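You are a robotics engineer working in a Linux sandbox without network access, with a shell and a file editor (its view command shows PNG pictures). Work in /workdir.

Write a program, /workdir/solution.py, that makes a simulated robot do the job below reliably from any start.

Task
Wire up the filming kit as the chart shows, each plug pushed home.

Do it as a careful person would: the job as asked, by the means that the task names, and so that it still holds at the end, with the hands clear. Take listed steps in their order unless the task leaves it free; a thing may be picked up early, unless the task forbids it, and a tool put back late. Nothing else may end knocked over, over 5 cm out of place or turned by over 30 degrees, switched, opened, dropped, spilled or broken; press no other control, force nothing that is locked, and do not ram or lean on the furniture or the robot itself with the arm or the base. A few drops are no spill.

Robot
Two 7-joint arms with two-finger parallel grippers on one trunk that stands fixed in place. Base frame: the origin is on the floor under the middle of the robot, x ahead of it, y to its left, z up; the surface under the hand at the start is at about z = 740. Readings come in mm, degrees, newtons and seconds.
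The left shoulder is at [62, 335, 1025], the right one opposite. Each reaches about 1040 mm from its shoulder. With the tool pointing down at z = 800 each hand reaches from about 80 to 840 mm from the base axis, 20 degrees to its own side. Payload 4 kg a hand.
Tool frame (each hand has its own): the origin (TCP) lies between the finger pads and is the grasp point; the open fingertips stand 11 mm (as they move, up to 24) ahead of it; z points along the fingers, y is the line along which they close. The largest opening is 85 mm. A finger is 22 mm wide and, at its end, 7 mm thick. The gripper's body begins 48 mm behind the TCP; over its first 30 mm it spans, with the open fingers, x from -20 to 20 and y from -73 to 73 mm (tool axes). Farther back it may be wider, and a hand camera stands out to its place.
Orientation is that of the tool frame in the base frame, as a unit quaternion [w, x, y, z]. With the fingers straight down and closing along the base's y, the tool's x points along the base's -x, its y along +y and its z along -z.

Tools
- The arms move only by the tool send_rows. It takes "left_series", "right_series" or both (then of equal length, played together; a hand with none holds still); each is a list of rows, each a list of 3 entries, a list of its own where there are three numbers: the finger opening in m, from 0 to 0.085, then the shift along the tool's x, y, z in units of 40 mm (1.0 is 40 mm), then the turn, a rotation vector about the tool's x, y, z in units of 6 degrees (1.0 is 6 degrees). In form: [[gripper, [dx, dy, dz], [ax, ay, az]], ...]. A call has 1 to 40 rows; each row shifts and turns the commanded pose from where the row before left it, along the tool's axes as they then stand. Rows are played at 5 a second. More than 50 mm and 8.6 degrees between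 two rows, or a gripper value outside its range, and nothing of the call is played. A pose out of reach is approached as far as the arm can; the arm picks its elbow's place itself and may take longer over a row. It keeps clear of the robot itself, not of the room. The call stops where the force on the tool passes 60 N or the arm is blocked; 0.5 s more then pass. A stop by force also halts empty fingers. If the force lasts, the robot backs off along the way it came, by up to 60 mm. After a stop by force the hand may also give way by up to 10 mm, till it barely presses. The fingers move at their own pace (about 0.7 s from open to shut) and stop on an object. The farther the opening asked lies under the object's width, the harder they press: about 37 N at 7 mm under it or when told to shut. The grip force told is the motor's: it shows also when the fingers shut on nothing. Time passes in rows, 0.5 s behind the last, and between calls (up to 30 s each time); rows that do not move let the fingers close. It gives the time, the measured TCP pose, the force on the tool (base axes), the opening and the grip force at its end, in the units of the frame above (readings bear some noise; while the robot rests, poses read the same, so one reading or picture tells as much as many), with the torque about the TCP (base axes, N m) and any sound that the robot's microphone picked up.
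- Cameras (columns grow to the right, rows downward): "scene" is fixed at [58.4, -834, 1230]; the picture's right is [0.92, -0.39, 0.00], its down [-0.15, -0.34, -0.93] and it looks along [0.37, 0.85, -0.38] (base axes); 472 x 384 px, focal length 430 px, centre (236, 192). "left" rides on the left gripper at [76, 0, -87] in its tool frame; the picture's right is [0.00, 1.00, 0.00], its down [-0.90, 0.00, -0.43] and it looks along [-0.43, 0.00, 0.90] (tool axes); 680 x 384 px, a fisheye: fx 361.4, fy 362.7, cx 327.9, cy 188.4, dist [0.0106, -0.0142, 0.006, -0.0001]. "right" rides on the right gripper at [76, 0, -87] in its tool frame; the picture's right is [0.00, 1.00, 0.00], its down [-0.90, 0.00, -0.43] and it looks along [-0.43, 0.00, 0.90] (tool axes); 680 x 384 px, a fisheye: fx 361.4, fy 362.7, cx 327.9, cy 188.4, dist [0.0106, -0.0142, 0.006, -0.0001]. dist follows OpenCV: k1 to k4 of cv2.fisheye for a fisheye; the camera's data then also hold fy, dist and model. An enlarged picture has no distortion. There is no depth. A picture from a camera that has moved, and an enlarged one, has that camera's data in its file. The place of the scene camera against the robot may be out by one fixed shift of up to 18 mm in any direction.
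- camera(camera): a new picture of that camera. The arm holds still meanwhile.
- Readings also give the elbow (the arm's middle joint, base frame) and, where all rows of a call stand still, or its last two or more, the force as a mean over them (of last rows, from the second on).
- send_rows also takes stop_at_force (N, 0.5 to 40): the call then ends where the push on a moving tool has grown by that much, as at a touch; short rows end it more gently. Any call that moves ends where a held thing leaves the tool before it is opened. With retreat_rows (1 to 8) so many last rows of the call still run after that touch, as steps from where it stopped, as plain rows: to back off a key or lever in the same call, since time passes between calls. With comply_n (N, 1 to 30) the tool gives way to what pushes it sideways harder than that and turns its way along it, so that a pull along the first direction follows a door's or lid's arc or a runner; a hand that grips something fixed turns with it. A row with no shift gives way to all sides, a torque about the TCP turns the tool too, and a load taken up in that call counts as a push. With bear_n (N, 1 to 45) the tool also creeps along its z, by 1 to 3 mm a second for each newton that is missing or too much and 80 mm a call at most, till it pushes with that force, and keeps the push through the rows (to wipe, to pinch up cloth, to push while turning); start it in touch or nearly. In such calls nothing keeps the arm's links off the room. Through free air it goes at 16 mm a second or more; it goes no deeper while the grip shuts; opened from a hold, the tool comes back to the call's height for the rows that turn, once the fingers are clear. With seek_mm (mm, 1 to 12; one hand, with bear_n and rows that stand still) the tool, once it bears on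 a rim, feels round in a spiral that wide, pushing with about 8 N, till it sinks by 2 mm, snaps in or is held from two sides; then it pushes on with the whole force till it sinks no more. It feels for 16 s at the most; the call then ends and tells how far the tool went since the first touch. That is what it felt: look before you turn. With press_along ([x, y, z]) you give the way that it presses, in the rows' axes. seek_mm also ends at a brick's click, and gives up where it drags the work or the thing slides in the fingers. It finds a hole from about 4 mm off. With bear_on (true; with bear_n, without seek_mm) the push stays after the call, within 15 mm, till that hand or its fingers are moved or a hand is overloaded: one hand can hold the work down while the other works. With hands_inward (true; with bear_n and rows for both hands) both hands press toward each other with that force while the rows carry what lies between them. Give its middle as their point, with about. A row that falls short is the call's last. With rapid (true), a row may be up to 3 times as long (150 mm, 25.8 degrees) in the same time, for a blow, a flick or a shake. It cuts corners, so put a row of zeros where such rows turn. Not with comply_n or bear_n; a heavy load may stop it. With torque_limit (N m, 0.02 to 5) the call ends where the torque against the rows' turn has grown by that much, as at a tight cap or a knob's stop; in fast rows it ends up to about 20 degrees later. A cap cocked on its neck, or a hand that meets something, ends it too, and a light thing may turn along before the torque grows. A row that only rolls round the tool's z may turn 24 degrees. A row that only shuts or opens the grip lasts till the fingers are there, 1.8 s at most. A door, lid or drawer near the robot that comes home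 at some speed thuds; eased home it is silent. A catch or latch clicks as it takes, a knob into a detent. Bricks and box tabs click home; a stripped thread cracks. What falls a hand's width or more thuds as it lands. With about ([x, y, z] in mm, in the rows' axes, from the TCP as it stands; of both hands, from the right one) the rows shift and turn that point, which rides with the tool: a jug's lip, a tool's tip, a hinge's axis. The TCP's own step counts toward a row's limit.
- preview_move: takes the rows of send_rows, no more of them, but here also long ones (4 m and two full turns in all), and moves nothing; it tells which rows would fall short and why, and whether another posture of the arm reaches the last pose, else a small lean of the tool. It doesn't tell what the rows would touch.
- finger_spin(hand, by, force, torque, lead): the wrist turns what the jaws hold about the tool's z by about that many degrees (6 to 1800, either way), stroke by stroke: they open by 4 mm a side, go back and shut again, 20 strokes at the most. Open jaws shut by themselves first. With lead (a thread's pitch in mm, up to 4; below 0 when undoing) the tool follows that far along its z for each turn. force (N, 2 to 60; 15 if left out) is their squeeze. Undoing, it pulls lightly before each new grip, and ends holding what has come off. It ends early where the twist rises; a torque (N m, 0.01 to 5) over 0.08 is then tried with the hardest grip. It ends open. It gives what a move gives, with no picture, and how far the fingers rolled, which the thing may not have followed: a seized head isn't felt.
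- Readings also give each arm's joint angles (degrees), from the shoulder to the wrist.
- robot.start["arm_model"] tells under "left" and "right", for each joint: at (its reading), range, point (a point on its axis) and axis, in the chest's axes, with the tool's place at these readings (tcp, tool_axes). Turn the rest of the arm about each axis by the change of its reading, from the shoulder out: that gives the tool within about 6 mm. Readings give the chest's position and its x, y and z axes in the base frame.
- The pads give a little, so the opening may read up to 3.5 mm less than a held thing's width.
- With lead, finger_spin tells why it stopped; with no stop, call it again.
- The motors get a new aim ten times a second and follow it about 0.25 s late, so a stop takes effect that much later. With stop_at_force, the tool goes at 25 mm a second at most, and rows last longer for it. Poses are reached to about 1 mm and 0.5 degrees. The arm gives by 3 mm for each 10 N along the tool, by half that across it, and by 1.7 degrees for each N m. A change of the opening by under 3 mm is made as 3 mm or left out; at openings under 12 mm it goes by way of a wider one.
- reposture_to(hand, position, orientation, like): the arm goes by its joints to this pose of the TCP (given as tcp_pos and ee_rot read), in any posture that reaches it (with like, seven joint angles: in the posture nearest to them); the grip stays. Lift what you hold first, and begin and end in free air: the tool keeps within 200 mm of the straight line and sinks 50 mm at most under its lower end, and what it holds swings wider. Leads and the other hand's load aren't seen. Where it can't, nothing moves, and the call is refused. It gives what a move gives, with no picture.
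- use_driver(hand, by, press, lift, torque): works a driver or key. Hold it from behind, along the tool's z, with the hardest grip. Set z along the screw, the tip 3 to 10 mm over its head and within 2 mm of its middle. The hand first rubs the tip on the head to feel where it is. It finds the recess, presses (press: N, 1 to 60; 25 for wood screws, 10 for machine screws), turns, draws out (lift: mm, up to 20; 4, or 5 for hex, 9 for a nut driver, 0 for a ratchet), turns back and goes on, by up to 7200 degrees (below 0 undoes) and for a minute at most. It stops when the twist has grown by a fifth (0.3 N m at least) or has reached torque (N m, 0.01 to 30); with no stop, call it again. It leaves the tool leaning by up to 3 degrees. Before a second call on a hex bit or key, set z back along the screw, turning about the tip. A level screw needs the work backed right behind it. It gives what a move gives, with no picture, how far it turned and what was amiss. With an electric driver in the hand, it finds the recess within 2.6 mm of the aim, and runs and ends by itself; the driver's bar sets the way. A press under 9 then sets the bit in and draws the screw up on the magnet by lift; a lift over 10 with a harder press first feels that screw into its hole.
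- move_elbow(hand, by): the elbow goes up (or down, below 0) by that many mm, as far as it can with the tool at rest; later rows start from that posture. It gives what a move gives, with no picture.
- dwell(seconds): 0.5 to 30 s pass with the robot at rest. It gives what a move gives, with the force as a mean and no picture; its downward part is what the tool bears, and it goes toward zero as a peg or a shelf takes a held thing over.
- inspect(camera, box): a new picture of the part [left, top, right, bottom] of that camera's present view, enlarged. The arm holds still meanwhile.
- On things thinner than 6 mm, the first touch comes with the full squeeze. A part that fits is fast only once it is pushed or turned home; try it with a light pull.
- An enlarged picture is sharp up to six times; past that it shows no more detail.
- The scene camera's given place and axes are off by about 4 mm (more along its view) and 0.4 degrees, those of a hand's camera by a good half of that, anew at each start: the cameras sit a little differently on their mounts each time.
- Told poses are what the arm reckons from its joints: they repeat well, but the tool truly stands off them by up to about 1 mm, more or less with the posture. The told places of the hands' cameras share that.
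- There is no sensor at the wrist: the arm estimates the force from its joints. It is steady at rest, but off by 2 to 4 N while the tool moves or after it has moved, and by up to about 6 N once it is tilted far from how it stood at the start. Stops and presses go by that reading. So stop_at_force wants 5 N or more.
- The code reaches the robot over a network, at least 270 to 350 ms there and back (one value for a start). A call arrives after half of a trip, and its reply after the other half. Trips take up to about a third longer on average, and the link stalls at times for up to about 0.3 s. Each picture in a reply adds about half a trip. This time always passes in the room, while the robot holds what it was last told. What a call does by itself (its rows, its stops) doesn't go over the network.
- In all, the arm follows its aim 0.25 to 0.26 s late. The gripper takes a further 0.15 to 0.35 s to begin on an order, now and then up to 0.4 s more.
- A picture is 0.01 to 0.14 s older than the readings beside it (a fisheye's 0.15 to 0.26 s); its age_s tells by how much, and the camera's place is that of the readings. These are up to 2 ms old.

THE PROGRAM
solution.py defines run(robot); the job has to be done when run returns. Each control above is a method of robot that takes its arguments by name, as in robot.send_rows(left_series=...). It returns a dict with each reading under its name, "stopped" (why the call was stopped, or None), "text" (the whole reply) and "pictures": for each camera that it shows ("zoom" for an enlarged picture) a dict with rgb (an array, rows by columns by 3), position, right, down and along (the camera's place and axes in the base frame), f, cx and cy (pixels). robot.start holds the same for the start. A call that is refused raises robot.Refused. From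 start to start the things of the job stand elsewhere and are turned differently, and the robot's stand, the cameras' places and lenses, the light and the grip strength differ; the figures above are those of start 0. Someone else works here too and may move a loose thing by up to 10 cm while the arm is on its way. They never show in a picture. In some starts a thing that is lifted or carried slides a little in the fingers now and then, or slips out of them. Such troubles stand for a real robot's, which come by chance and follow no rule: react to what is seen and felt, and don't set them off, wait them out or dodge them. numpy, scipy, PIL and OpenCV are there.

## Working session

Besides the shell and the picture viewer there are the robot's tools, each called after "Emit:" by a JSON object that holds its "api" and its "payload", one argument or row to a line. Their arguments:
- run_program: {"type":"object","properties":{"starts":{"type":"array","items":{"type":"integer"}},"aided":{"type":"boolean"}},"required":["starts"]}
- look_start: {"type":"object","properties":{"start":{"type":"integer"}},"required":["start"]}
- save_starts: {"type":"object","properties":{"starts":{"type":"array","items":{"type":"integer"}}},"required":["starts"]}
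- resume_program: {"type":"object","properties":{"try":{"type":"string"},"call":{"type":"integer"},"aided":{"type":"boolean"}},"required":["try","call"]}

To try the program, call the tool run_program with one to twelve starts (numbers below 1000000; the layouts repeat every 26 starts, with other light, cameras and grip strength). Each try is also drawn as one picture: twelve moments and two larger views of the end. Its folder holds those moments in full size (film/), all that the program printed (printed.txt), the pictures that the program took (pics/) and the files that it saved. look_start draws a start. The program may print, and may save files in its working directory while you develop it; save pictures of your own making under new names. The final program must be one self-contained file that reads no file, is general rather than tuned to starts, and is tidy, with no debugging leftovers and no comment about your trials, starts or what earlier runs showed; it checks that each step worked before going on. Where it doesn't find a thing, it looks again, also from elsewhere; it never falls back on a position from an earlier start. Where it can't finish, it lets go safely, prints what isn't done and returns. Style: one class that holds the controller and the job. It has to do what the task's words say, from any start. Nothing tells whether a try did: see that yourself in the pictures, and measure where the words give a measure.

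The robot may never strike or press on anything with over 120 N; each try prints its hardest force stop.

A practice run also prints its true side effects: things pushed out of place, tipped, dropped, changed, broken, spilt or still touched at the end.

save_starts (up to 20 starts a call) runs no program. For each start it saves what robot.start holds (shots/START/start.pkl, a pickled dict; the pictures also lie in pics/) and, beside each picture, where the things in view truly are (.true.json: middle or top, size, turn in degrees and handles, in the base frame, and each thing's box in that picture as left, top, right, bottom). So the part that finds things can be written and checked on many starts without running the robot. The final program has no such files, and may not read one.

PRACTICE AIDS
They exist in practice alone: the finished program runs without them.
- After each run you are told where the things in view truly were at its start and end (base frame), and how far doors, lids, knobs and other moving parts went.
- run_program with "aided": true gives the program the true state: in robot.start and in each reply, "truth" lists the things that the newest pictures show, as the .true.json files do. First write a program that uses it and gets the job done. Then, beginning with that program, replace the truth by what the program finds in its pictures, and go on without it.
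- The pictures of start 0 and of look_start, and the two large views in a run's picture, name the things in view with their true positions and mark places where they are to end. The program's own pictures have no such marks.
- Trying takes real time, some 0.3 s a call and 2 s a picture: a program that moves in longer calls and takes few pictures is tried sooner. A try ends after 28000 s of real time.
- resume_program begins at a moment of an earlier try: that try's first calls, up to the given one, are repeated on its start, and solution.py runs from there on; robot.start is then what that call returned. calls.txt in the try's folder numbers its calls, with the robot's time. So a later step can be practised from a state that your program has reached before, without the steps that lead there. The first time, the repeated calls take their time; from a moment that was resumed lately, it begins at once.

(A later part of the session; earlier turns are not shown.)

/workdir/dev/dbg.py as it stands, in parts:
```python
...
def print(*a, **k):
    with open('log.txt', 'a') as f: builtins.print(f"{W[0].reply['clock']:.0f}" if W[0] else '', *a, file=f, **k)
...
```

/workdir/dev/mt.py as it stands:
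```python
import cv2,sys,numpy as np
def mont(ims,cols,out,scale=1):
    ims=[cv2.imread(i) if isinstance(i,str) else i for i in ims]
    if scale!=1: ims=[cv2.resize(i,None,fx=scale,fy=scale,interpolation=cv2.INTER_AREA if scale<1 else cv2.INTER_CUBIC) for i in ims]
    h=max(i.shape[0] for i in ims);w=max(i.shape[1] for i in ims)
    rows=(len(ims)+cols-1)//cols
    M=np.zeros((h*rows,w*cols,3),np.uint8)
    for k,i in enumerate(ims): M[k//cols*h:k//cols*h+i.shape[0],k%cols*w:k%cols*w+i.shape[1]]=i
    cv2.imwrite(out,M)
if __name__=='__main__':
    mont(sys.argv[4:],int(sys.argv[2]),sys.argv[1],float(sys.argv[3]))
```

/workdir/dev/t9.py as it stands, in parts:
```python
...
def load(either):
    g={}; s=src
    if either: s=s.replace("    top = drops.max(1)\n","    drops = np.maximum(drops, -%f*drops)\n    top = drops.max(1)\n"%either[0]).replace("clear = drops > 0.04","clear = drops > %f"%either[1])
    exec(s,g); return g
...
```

View /workdir/v/a.png

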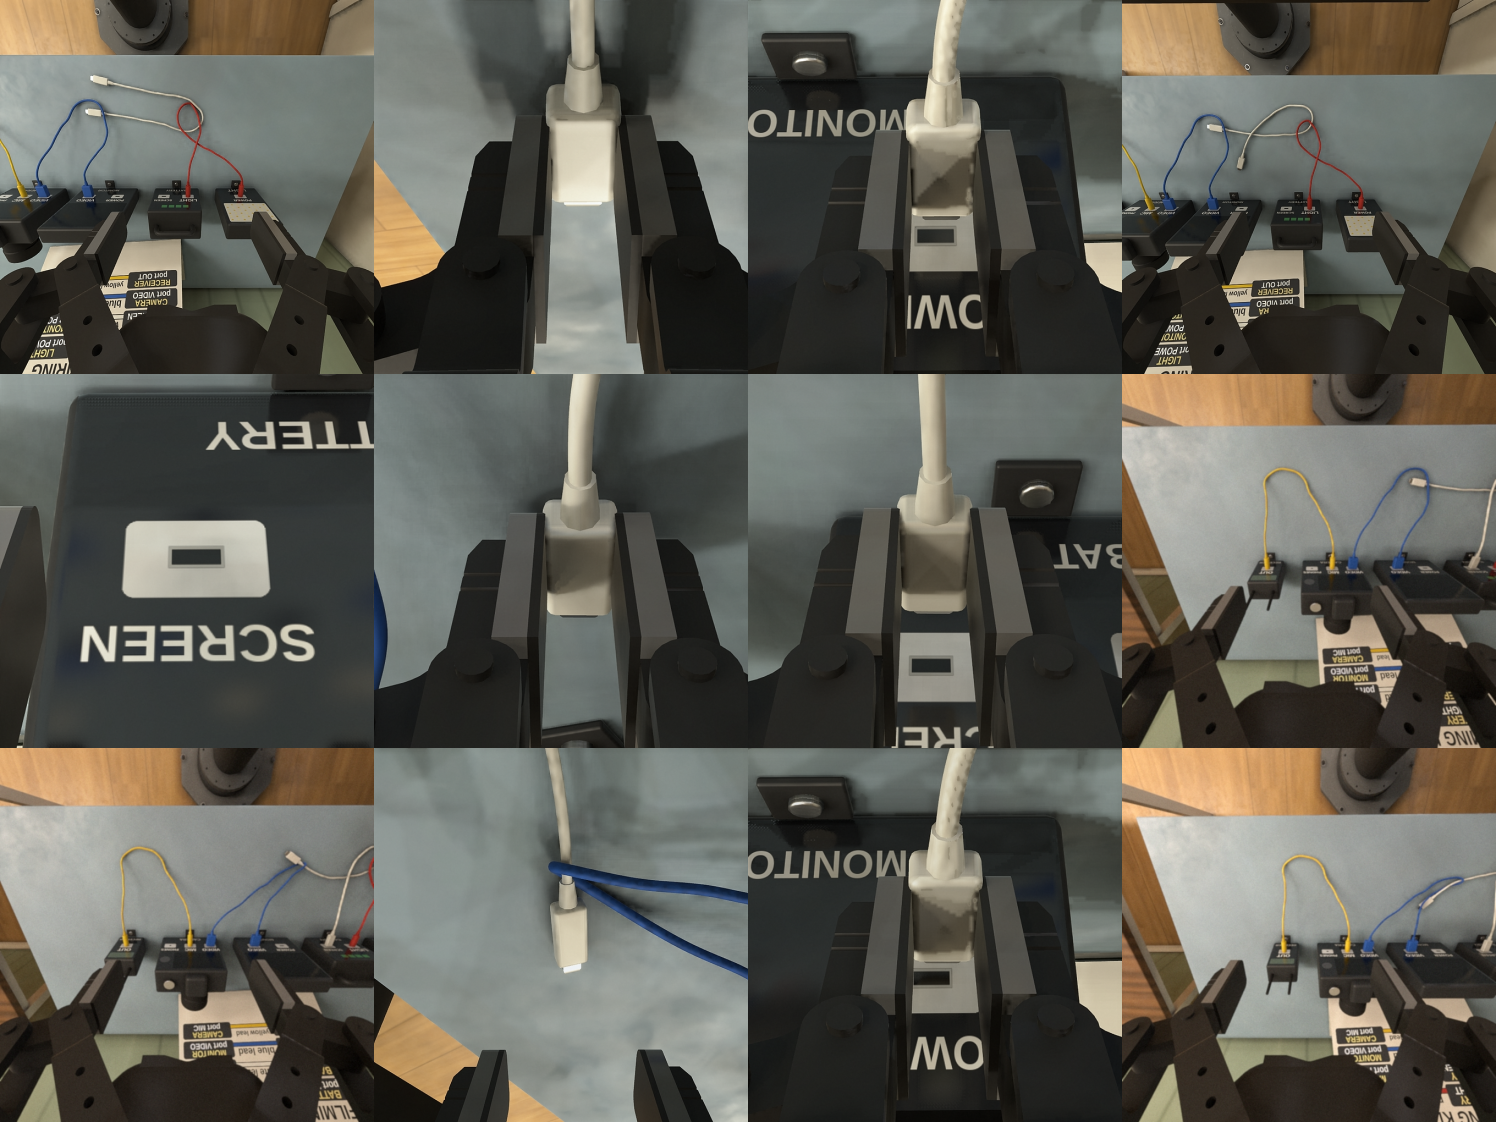

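```bash
cd /workdir && cat > dev/drift.py <<'E'
import sys,re
for f in sys.argv[1:]:
    rows=[];hand='';port=''
    for l in open(f):
        if ' take ' in l: hand=l.split()[2]; port=' '.join(l.split()[7:9])
        if ' lined ' in l: rows=[];on=True
        elif ' behind ' in l: 
            if rows and on: out=rows; print(f[5:16],hand,port,'NOSNAP',' '.join(f"{-r[1][0]:.0f}:{r[0][1]:.1f},{r[0][2]:.1f}" for r in rows[::2]))
            on=False
        elif ' push ' in l and on:
            n=[[float(x) for x in g.split()] for g in re.findall(r'\[([^\]]*)\]',l)]
            if 'SNAP' in l and rows:
                p=rows[-1]; e=next((r for r in rows if -r[1][0]>=5),p)
                print(f[5:16],hand,port,f"F {-p[1][0]:.0f}->{l.split()[-1]} entry {e[0][1]:.1f},{e[0][2]:.1f} last {p[0][1]:.1f},{p[0][2]:.1f} force {p[1][1]:.0f},{p[1][2]:.0f}"); on=False
            rows.append(n)
E
python3 dev/drift.py runs/01[34]_*/log.txt
```

```text
013_start0/ right MONITOR VIDEO NOSNAP -0:-0.2,-0.1 3:0.1,-0.3 8:-0.3,-0.3 12:0.1,0.0 16:0.3,-0.2
013_start0/ left BATTERY SCREEN F 9->12 entry 0.3,0.4 last 0.1,0.1 force 2,-2
013_start0/ left CAMERA VIDEO NOSNAP -1:1.0,0.4 3:0.7,0.3 8:0.3,0.0 11:0.1,0.4 15:-0.1,0.4 19:-0.4,0.4
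013_start10 left BATTERY SCREEN F 15->18 entry 0.1,-0.2 last 0.3,-0.2 force -2,-4
013_start10 left MONITOR POWER F 14->18 entry 0.3,0.9 last 0.3,0.8 force -1,-1
013_start10 left MONITOR VIDEO NOSNAP 1:0.2,0.1 4:-0.0,0.0 8:-0.2,0.0 13:-0.2,-0.2 16:-0.2,0.0 20:-0.2,0.2
013_start10 left BATTERY LIGHT NOSNAP -1:-0.1,0.8 4:0.5,0.9 7:0.4,0.9 11:0.3,0.8 12:-0.0,0.8
013_start13 right RECEIVER OUT F 15->18 entry 0.4,0.6 last -0.1,0.7 force -2,-2
013_start13 left BATTERY SCREEN F 13->18 entry -0.2,0.6 last 0.0,0.4 force 0,1
013_start13 left MONITOR POWER F 12->15 entry 0.2,0.5 last 0.5,0.4 force -1,1
013_start13 right CAMERA VIDEO F 16->18 entry 0.2,0.3 last 0.3,0.1 force -1,1
013_start14 right RECEIVER OUT NOSNAP -0:-0.4,1.3 -0:0.7,1.0 4:-0.3,0.7 5:-0.3,0.7 7:-0.1,0.8 10:0.1,0.9 16:-0.2,0.6
013_start14 left BATTERY SCREEN NOSNAP -0:-0.3,0.0 3:0.4,0.3 4:0.2,0.4 10:0.3,0.2 16:-0.0,0.2
013_start14 left MONITOR POWER NOSNAP 1:0.8,0.4 4:0.5,0.6 8:0.5,0.7 15:0.2,0.6 16:-0.2,0.6
013_start14 left CAMERA VIDEO F 16->18 entry 1.0,0.4 last -0.0,0.5 force -3,-0
013_start16 right BATTERY LIGHT F 12->12 entry -0.1,1.0 last -0.0,1.0 force 4,-4
013_start8/ left BATTERY SCREEN F 14->15 entry 0.2,-0.1 last 0.5,-0.1 force -0,-0
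013_start8/ right MONITOR POWER F 11->15 entry -0.3,0.4 last 0.1,-0.0 force 0,-2
013_start8/ left CAMERA VIDEO NOSNAP -0:1.0,0.6 2:0.7,0.4 6:0.5,0.1 11:0.3,0.2 15:0.4,0.4 18:0.2,0.1
014_start0/ right CAMERA MIC F 10->15 entry -0.1,0.1 last 0.0,0.2 force -1,-1
014_start0/ right RECEIVER OUT F 24->27 entry 0.2,0.7 last 0.7,0.5 force -1,-1
014_start0/ right LIGHT POWER F 16->18 entry -0.3,2.2 last -0.2,2.1 force 1,1
014_start0/ right BATTERY LIGHT F 18->21 entry -0.1,0.1 last -0.1,0.1 force 1,1
014_start0/ right MONITOR VIDEO F 22->24 entry -0.2,0.3 last -0.1,0.4 force 1,-2
014_start0/ left BATTERY SCREEN F 10->9 entry 0.7,-0.1 last 0.3,-0.2 force 0,-2
014_start0/ left MONITOR POWER F 9->12 entry 0.5,0.1 last 0.4,0.3 force -1,-1
014_start11 right CAMERA MIC F 21->24 entry -0.1,0.3 last 0.1,0.5 force 1,1
014_start11 right RECEIVER OUT F 20->24 entry 0.3,0.4 last 0.3,0.7 force -1,-1
014_start11 left LIGHT POWER F 10->12 entry 0.7,1.3 last 0.4,1.0 force 1,0
014_start11 left BATTERY LIGHT F 14->18 entry 0.3,0.9 last 0.1,0.6 force -1,0
014_start11 left MONITOR VIDEO F 17->18 entry 0.9,0.0 last 0.8,0.1 force 2,-4
014_start11 right CAMERA VIDEO F 17->21 entry 0.1,0.5 last 0.0,0.8 force -1,1
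014_start11 left BATTERY SCREEN F 12->15 entry 0.2,0.4 last 0.3,0.1 force -0,-1
014_start14 right RECEIVER OUT F 15->18 entry -0.4,0.6 last -0.5,0.3 force 1,1
014_start14 right CAMERA MIC F 22->24 entry -0.1,0.4 last -0.0,0.6 force 1,2
014_start14 left LIGHT POWER NOSNAP -1:0.2,0.6 2:0.4,0.3 6:0.0,0.5 12:0.0,-0.2 13:0.1,-1.2 17:0.1,-1.4 22:-0.4,-2.5
014_start14 left BATTERY LIGHT F 16->18 entry -0.1,0.2 last -0.2,0.5 force -0,3
014_start14 right CAMERA VIDEO F 18->21 entry 0.3,0.3 last 0.1,0.4 force 1,-0
014_start16 right CAMERA MIC NOSNAP 2:-0.1,0.9 3:0.2,1.3 7:0.3,1.4 12:0.3,0.8 14:0.2,0.4 20:0.2,-0.0 26:0.0,-0.5 30:-0.1,-0.7
014_start16 right RECEIVER OUT F 16->21 entry -0.2,0.5 last -0.0,0.4 force 0,-0
014_start16 left BATTERY LIGHT F 10->12 entry -0.1,1.2 last -0.2,1.0 force -0,2
014_start16 left LIGHT POWER F 10->12 entry -0.5,0.1 last -0.5,-0.0 force -3,-0
014_start16 left MONITOR VIDEO F 14->18 entry 0.4,-0.4 last 0.5,-0.3 force -3,-2
014_start16 left CAMERA VIDEO F 14->15 entry -0.0,0.6 last -0.0,0.6 force 1,2
014_start16 left BATTERY SCREEN NOSNAP -1:0.1,0.7 1:0.1,0.4 3:-0.3,1.3 8:0.5,0.5 14:0.4,0.2 20:0.4,0.2 26:0.7,-0.3
014_start16 left MONITOR POWER F 13->18 entry 0.0,0.6 last -0.1,0.6 force -0,0
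014_start16 left BATTERY SCREEN NOSNAP -0:0.3,0.6 6:0.8,-0.5 14:0.8,-0.6 14:0.4,-1.1 24:0.5,-1.2 29:0.3,-1.2
014_start17 right CAMERA MIC F 23->24 entry -0.1,0.6 last -0.0,0.5 force 1,0
014_start17 right RECEIVER OUT F 11->15 entry 0.1,0.3 last -0.3,0.2 force 1,1
014_start17 left LIGHT POWER F 14->15 entry -0.1,0.8 last 0.1,0.6 force 1,1
014_start17 left BATTERY LIGHT F 10->12 entry 0.1,1.5 last -0.2,1.2 force -1,-2
014_start17 left MONITOR VIDEO F 20->21 entry 0.3,0.5 last 0.7,0.4 force -2,1
014_start17 left CAMERA VIDEO F 17->21 entry -0.1,1.2 last -0.0,1.2 force -1,1
014_start17 left BATTERY SCREEN F 10->15 entry -0.2,0.1 last 0.1,0.3 force 0,-0
014_start17 left MONITOR POWER F 14->15 entry 0.3,0.2 last -0.0,0.3 force 2,-1
014_start8/ right RECEIVER OUT F 11->12 entry 0.1,0.6 last 0.2,0.4 force -0,-1
014_start8/ right CAMERA MIC F 12->18 entry 0.4,0.6 last 0.4,0.1 force -1,-1
014_start8/ left LIGHT POWER F 18->21 entry 0.2,0.9 last 0.1,0.6 force 1,1
014_start8/ left BATTERY LIGHT F 8->9 entry -0.5,0.7 last -0.3,0.6 force -2,1
014_start8/ left CAMERA VIDEO NOSNAP 0:0.7,-0.1 -0:1.0,-0.1 3:0.5,0.8 6:0.5,0.8 11:0.6,1.1 15:0.5,1.0 22:0.6,0.9 25:0.5,0.9
014_start8/ right MONITOR VIDEO F 8->12 entry -0.5,-0.0 last -0.4,-0.0 force 1,-3
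014_start8/ left BATTERY SCREEN F 15->15 entry 0.6,-0.1 last 0.7,0.3 force -0,-1
014_start8/ left MONITOR POWER F 11->15 entry 0.1,0.6 last 0.1,0.7 force -3,-2
```

```bash
cd /workdir && head -5 runs/014_start14/calls.txt; tail -2 runs/014_start14/calls.txt; ls runs | tr '\n' ' '; python3 - <<'E'
import pickle
P=pickle.load(open('runs/014_start14/z060.pkl','rb'))
for t in P['truth']:
    print(t)
E
du -sh runs; df -h /workdir | tail -1; nproc
```

```text
1 13.0 s reposture_to
2 28.8 s reposture_to
3 31.0 s send_rows
4 31.3 s inspect
5 33.7 s send_rows
543 1362.4 s send_rows
544 1371.0 s send_rows
003_start0 004_start0 005_start0 006_start0 007_start1 007_start4 008_start0 008_start11 008_start12 008_start15 008_start17 008_start19 008_start2 008_start25 008_start3 008_start6 008_start7 008_start9 009_start15 009_start3 010_start11 010_start17 010_start2 010_start25 010_start4 010_start7 011_start11 011_start15 011_start17 011_start2 011_start3 011_start7 012_start0 012_start10 012_start13 012_start3 012_start5 012_start8 013_start0 013_start10 013_start13 013_start14 013_start16 013_start8 014_start0 014_start11 014_start14 014_start16 014_start17 014_start8 {'name': 'red lead', 'centre': [354.0, 318.0, 769.0], 'corners': [[267.0, 292.0, 747.0], [462.0, 265.0, 790.0], [457.0, 395.0, 787.0], [265.0, 321.0, 771.0]], 'top_z': 790.0}
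{'name': 'red plug', 'centre': [485.0, 265.0, 790.0], 'size': [12.0, 12.0, 50.0], 'yaw': 90.0, 'tilt': 91, 'foot_top_z': [783.0, 797.0]}
{'name': 'red plug', 'centre': [480.0, 395.0, 788.0], 'size': [12.0, 12.0, 50.0], 'yaw': -92.0, 'tilt': 94, 'foot_top_z': [779.0, 798.0]}
{'name': 'white lead', 'centre': [323.0, 162.0, 743.0], 'corners': [[266.0, 77.0, 745.0], [398.0, 42.0, 744.0], [348.0, 250.0, 742.0], [285.0, 229.0, 742.0]], 'top_z': 746.0}
{'name': 'white plug', 'centre': [271.0, 56.0, 744.0], 'size': [14.0, 9.0, 46.0], 'yaw': -169.0, 'tilt': 90, 'foot_top_z': [740.0, 749.0]}
{'name': 'white plug', 'centre': [415.0, 29.0, 744.0], 'size': [14.0, 9.0, 46.0], 'yaw': -126.0, 'tilt': 90, 'foot_top_z': [740.0, 749.0]}
{'name': 'blue lead', 'centre': [379.0, 222.0, 764.0], 'corners': [[397.0, 90.0, 750.0], [442.0, 246.0, 796.0], [389.0, 293.0, 768.0], [290.0, 216.0, 746.0]], 'top_z': 797.0}
{'name': 'blue plug', 'centre': [281.0, 195.0, 746.0], 'size': [21.0, 12.0, 49.0], 'yaw': 156.0, 'tilt': 90, 'foot_top_z': [740.0, 752.0]}
{'name': 'blue plug', 'centre': [402.0, 68.0, 750.0], 'size': [21.0, 12.0, 49.0], 'yaw': 7.0, 'tilt': 90, 'foot_top_z': [740.0, 761.0]}
{'name': 'yellow lead', 'centre': [356.0, -222.0, 765.0], 'corners': [[276.0, -248.0, 744.0], [462.0, -300.0, 790.0], [462.0, -140.0, 790.0], [279.0, -195.0, 744.0]], 'top_z': 790.0}
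{'name': 'yellow plug', 'centre': [487.0, -140.0, 790.0], 'size': [12.0, 12.0, 54.0], 'yaw': -90.0, 'tilt': 90, 'foot_top_z': [784.0, 796.0]}
{'name': 'yellow plug', 'centre': [487.0, -300.0, 790.0], 'size': [12.0, 12.0, 54.0], 'yaw': -90.0, 'tilt': 90, 'foot_top_z': [784.0, 796.0]}
{'name': 'wiring chart', 'centre': [736.0, 16.0, 873.0], 'size': [420.0, 193.0, 265.0], 'yaw': -100.0, 'tilt': 0, 'foot_top_z': [740.0, 1005.0]}
2.5G	runs
/dev/vda        252G  4.0G   78G   5% /
2
```

```bash
cd /workdir && cat > dev/t10.py <<'E'
import numpy as np, cv2
fs=['014_start16/z103','014_start16/z104','014_start16/z105','014_start11/z081','014_start11/z082','014_start11/z083','014_start0/z076','014_start0/z077']
rows=[[],[],[]]
for f in fs:
    im=cv2.imread(f'runs/{f}.png'); h=im.shape[0]
    k=0.3 if f[-3:] in('103','081','076') else 0.15
    im=cv2.resize(im[int(h*k):int(h*(1-k)),int(h*k):int(h*(1-k))],(220,220),interpolation=cv2.INTER_AREA)
    b,g,r=np.moveaxis(np.float32(im),-1,0)
    rows[0].append(im)
    rows[1].append(np.dstack([r]*3).astype(np.uint8))
    c=(r-b)/(r+25); rows[2].append(np.dstack([np.clip(128+c*600,0,255)]*3).astype(np.uint8))
cv2.imwrite('v/a.png',np.vstack([np.hstack(r) for r in rows]))
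E
python3 dev/t10.py
```

```text
(no output)
```

View /workdir/v/a.png

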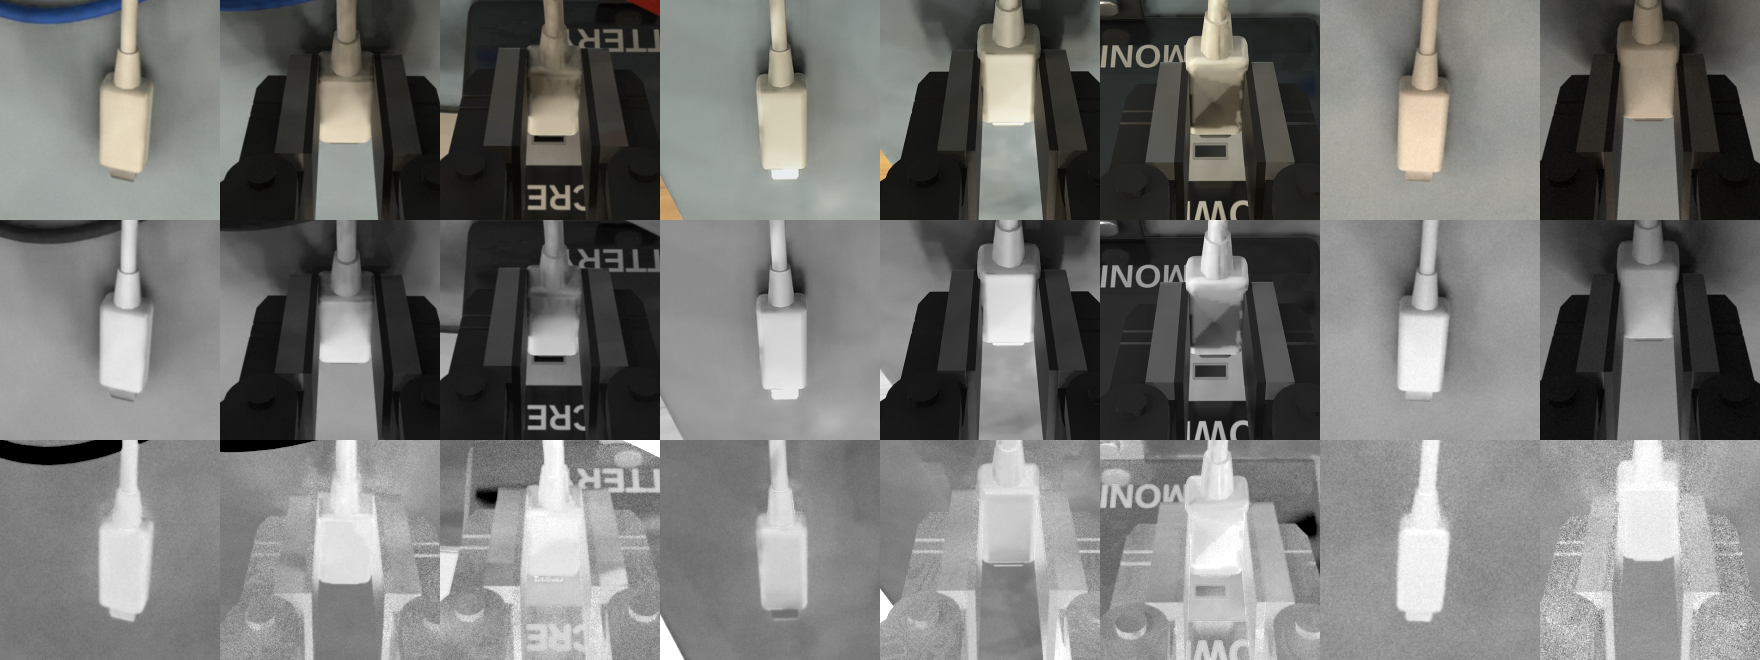

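```bash
cd /workdir && ls runs/014_start0 runs/014_start0/film | grep -v '^z' | head -40; cat dev/pk.py
```

```text
runs/014_start0:
calls.txt
film
film.png
log.txt
pics
printed.txt
solution.py

runs/014_start0/film:
00_0s.png
01_48s.png
02_95s.png
03_146s.png
04_203s.png
05_296s.png
06_373s.png
07_560s.png
08_786s.png
09_974s.png
10_1140s.png
11_1289s.png
import sys,pickle; sys.path.insert(0,'dev')
from mt import mont
ims=[list(pickle.load(open(f,'rb'))['pictures'].values())[0]['rgb'][:,:,::-1] if f.endswith('pkl') else f for f in sys.argv[4:]]
mont(ims,int(sys.argv[2]),sys.argv[1],float(sys.argv[3]))
```

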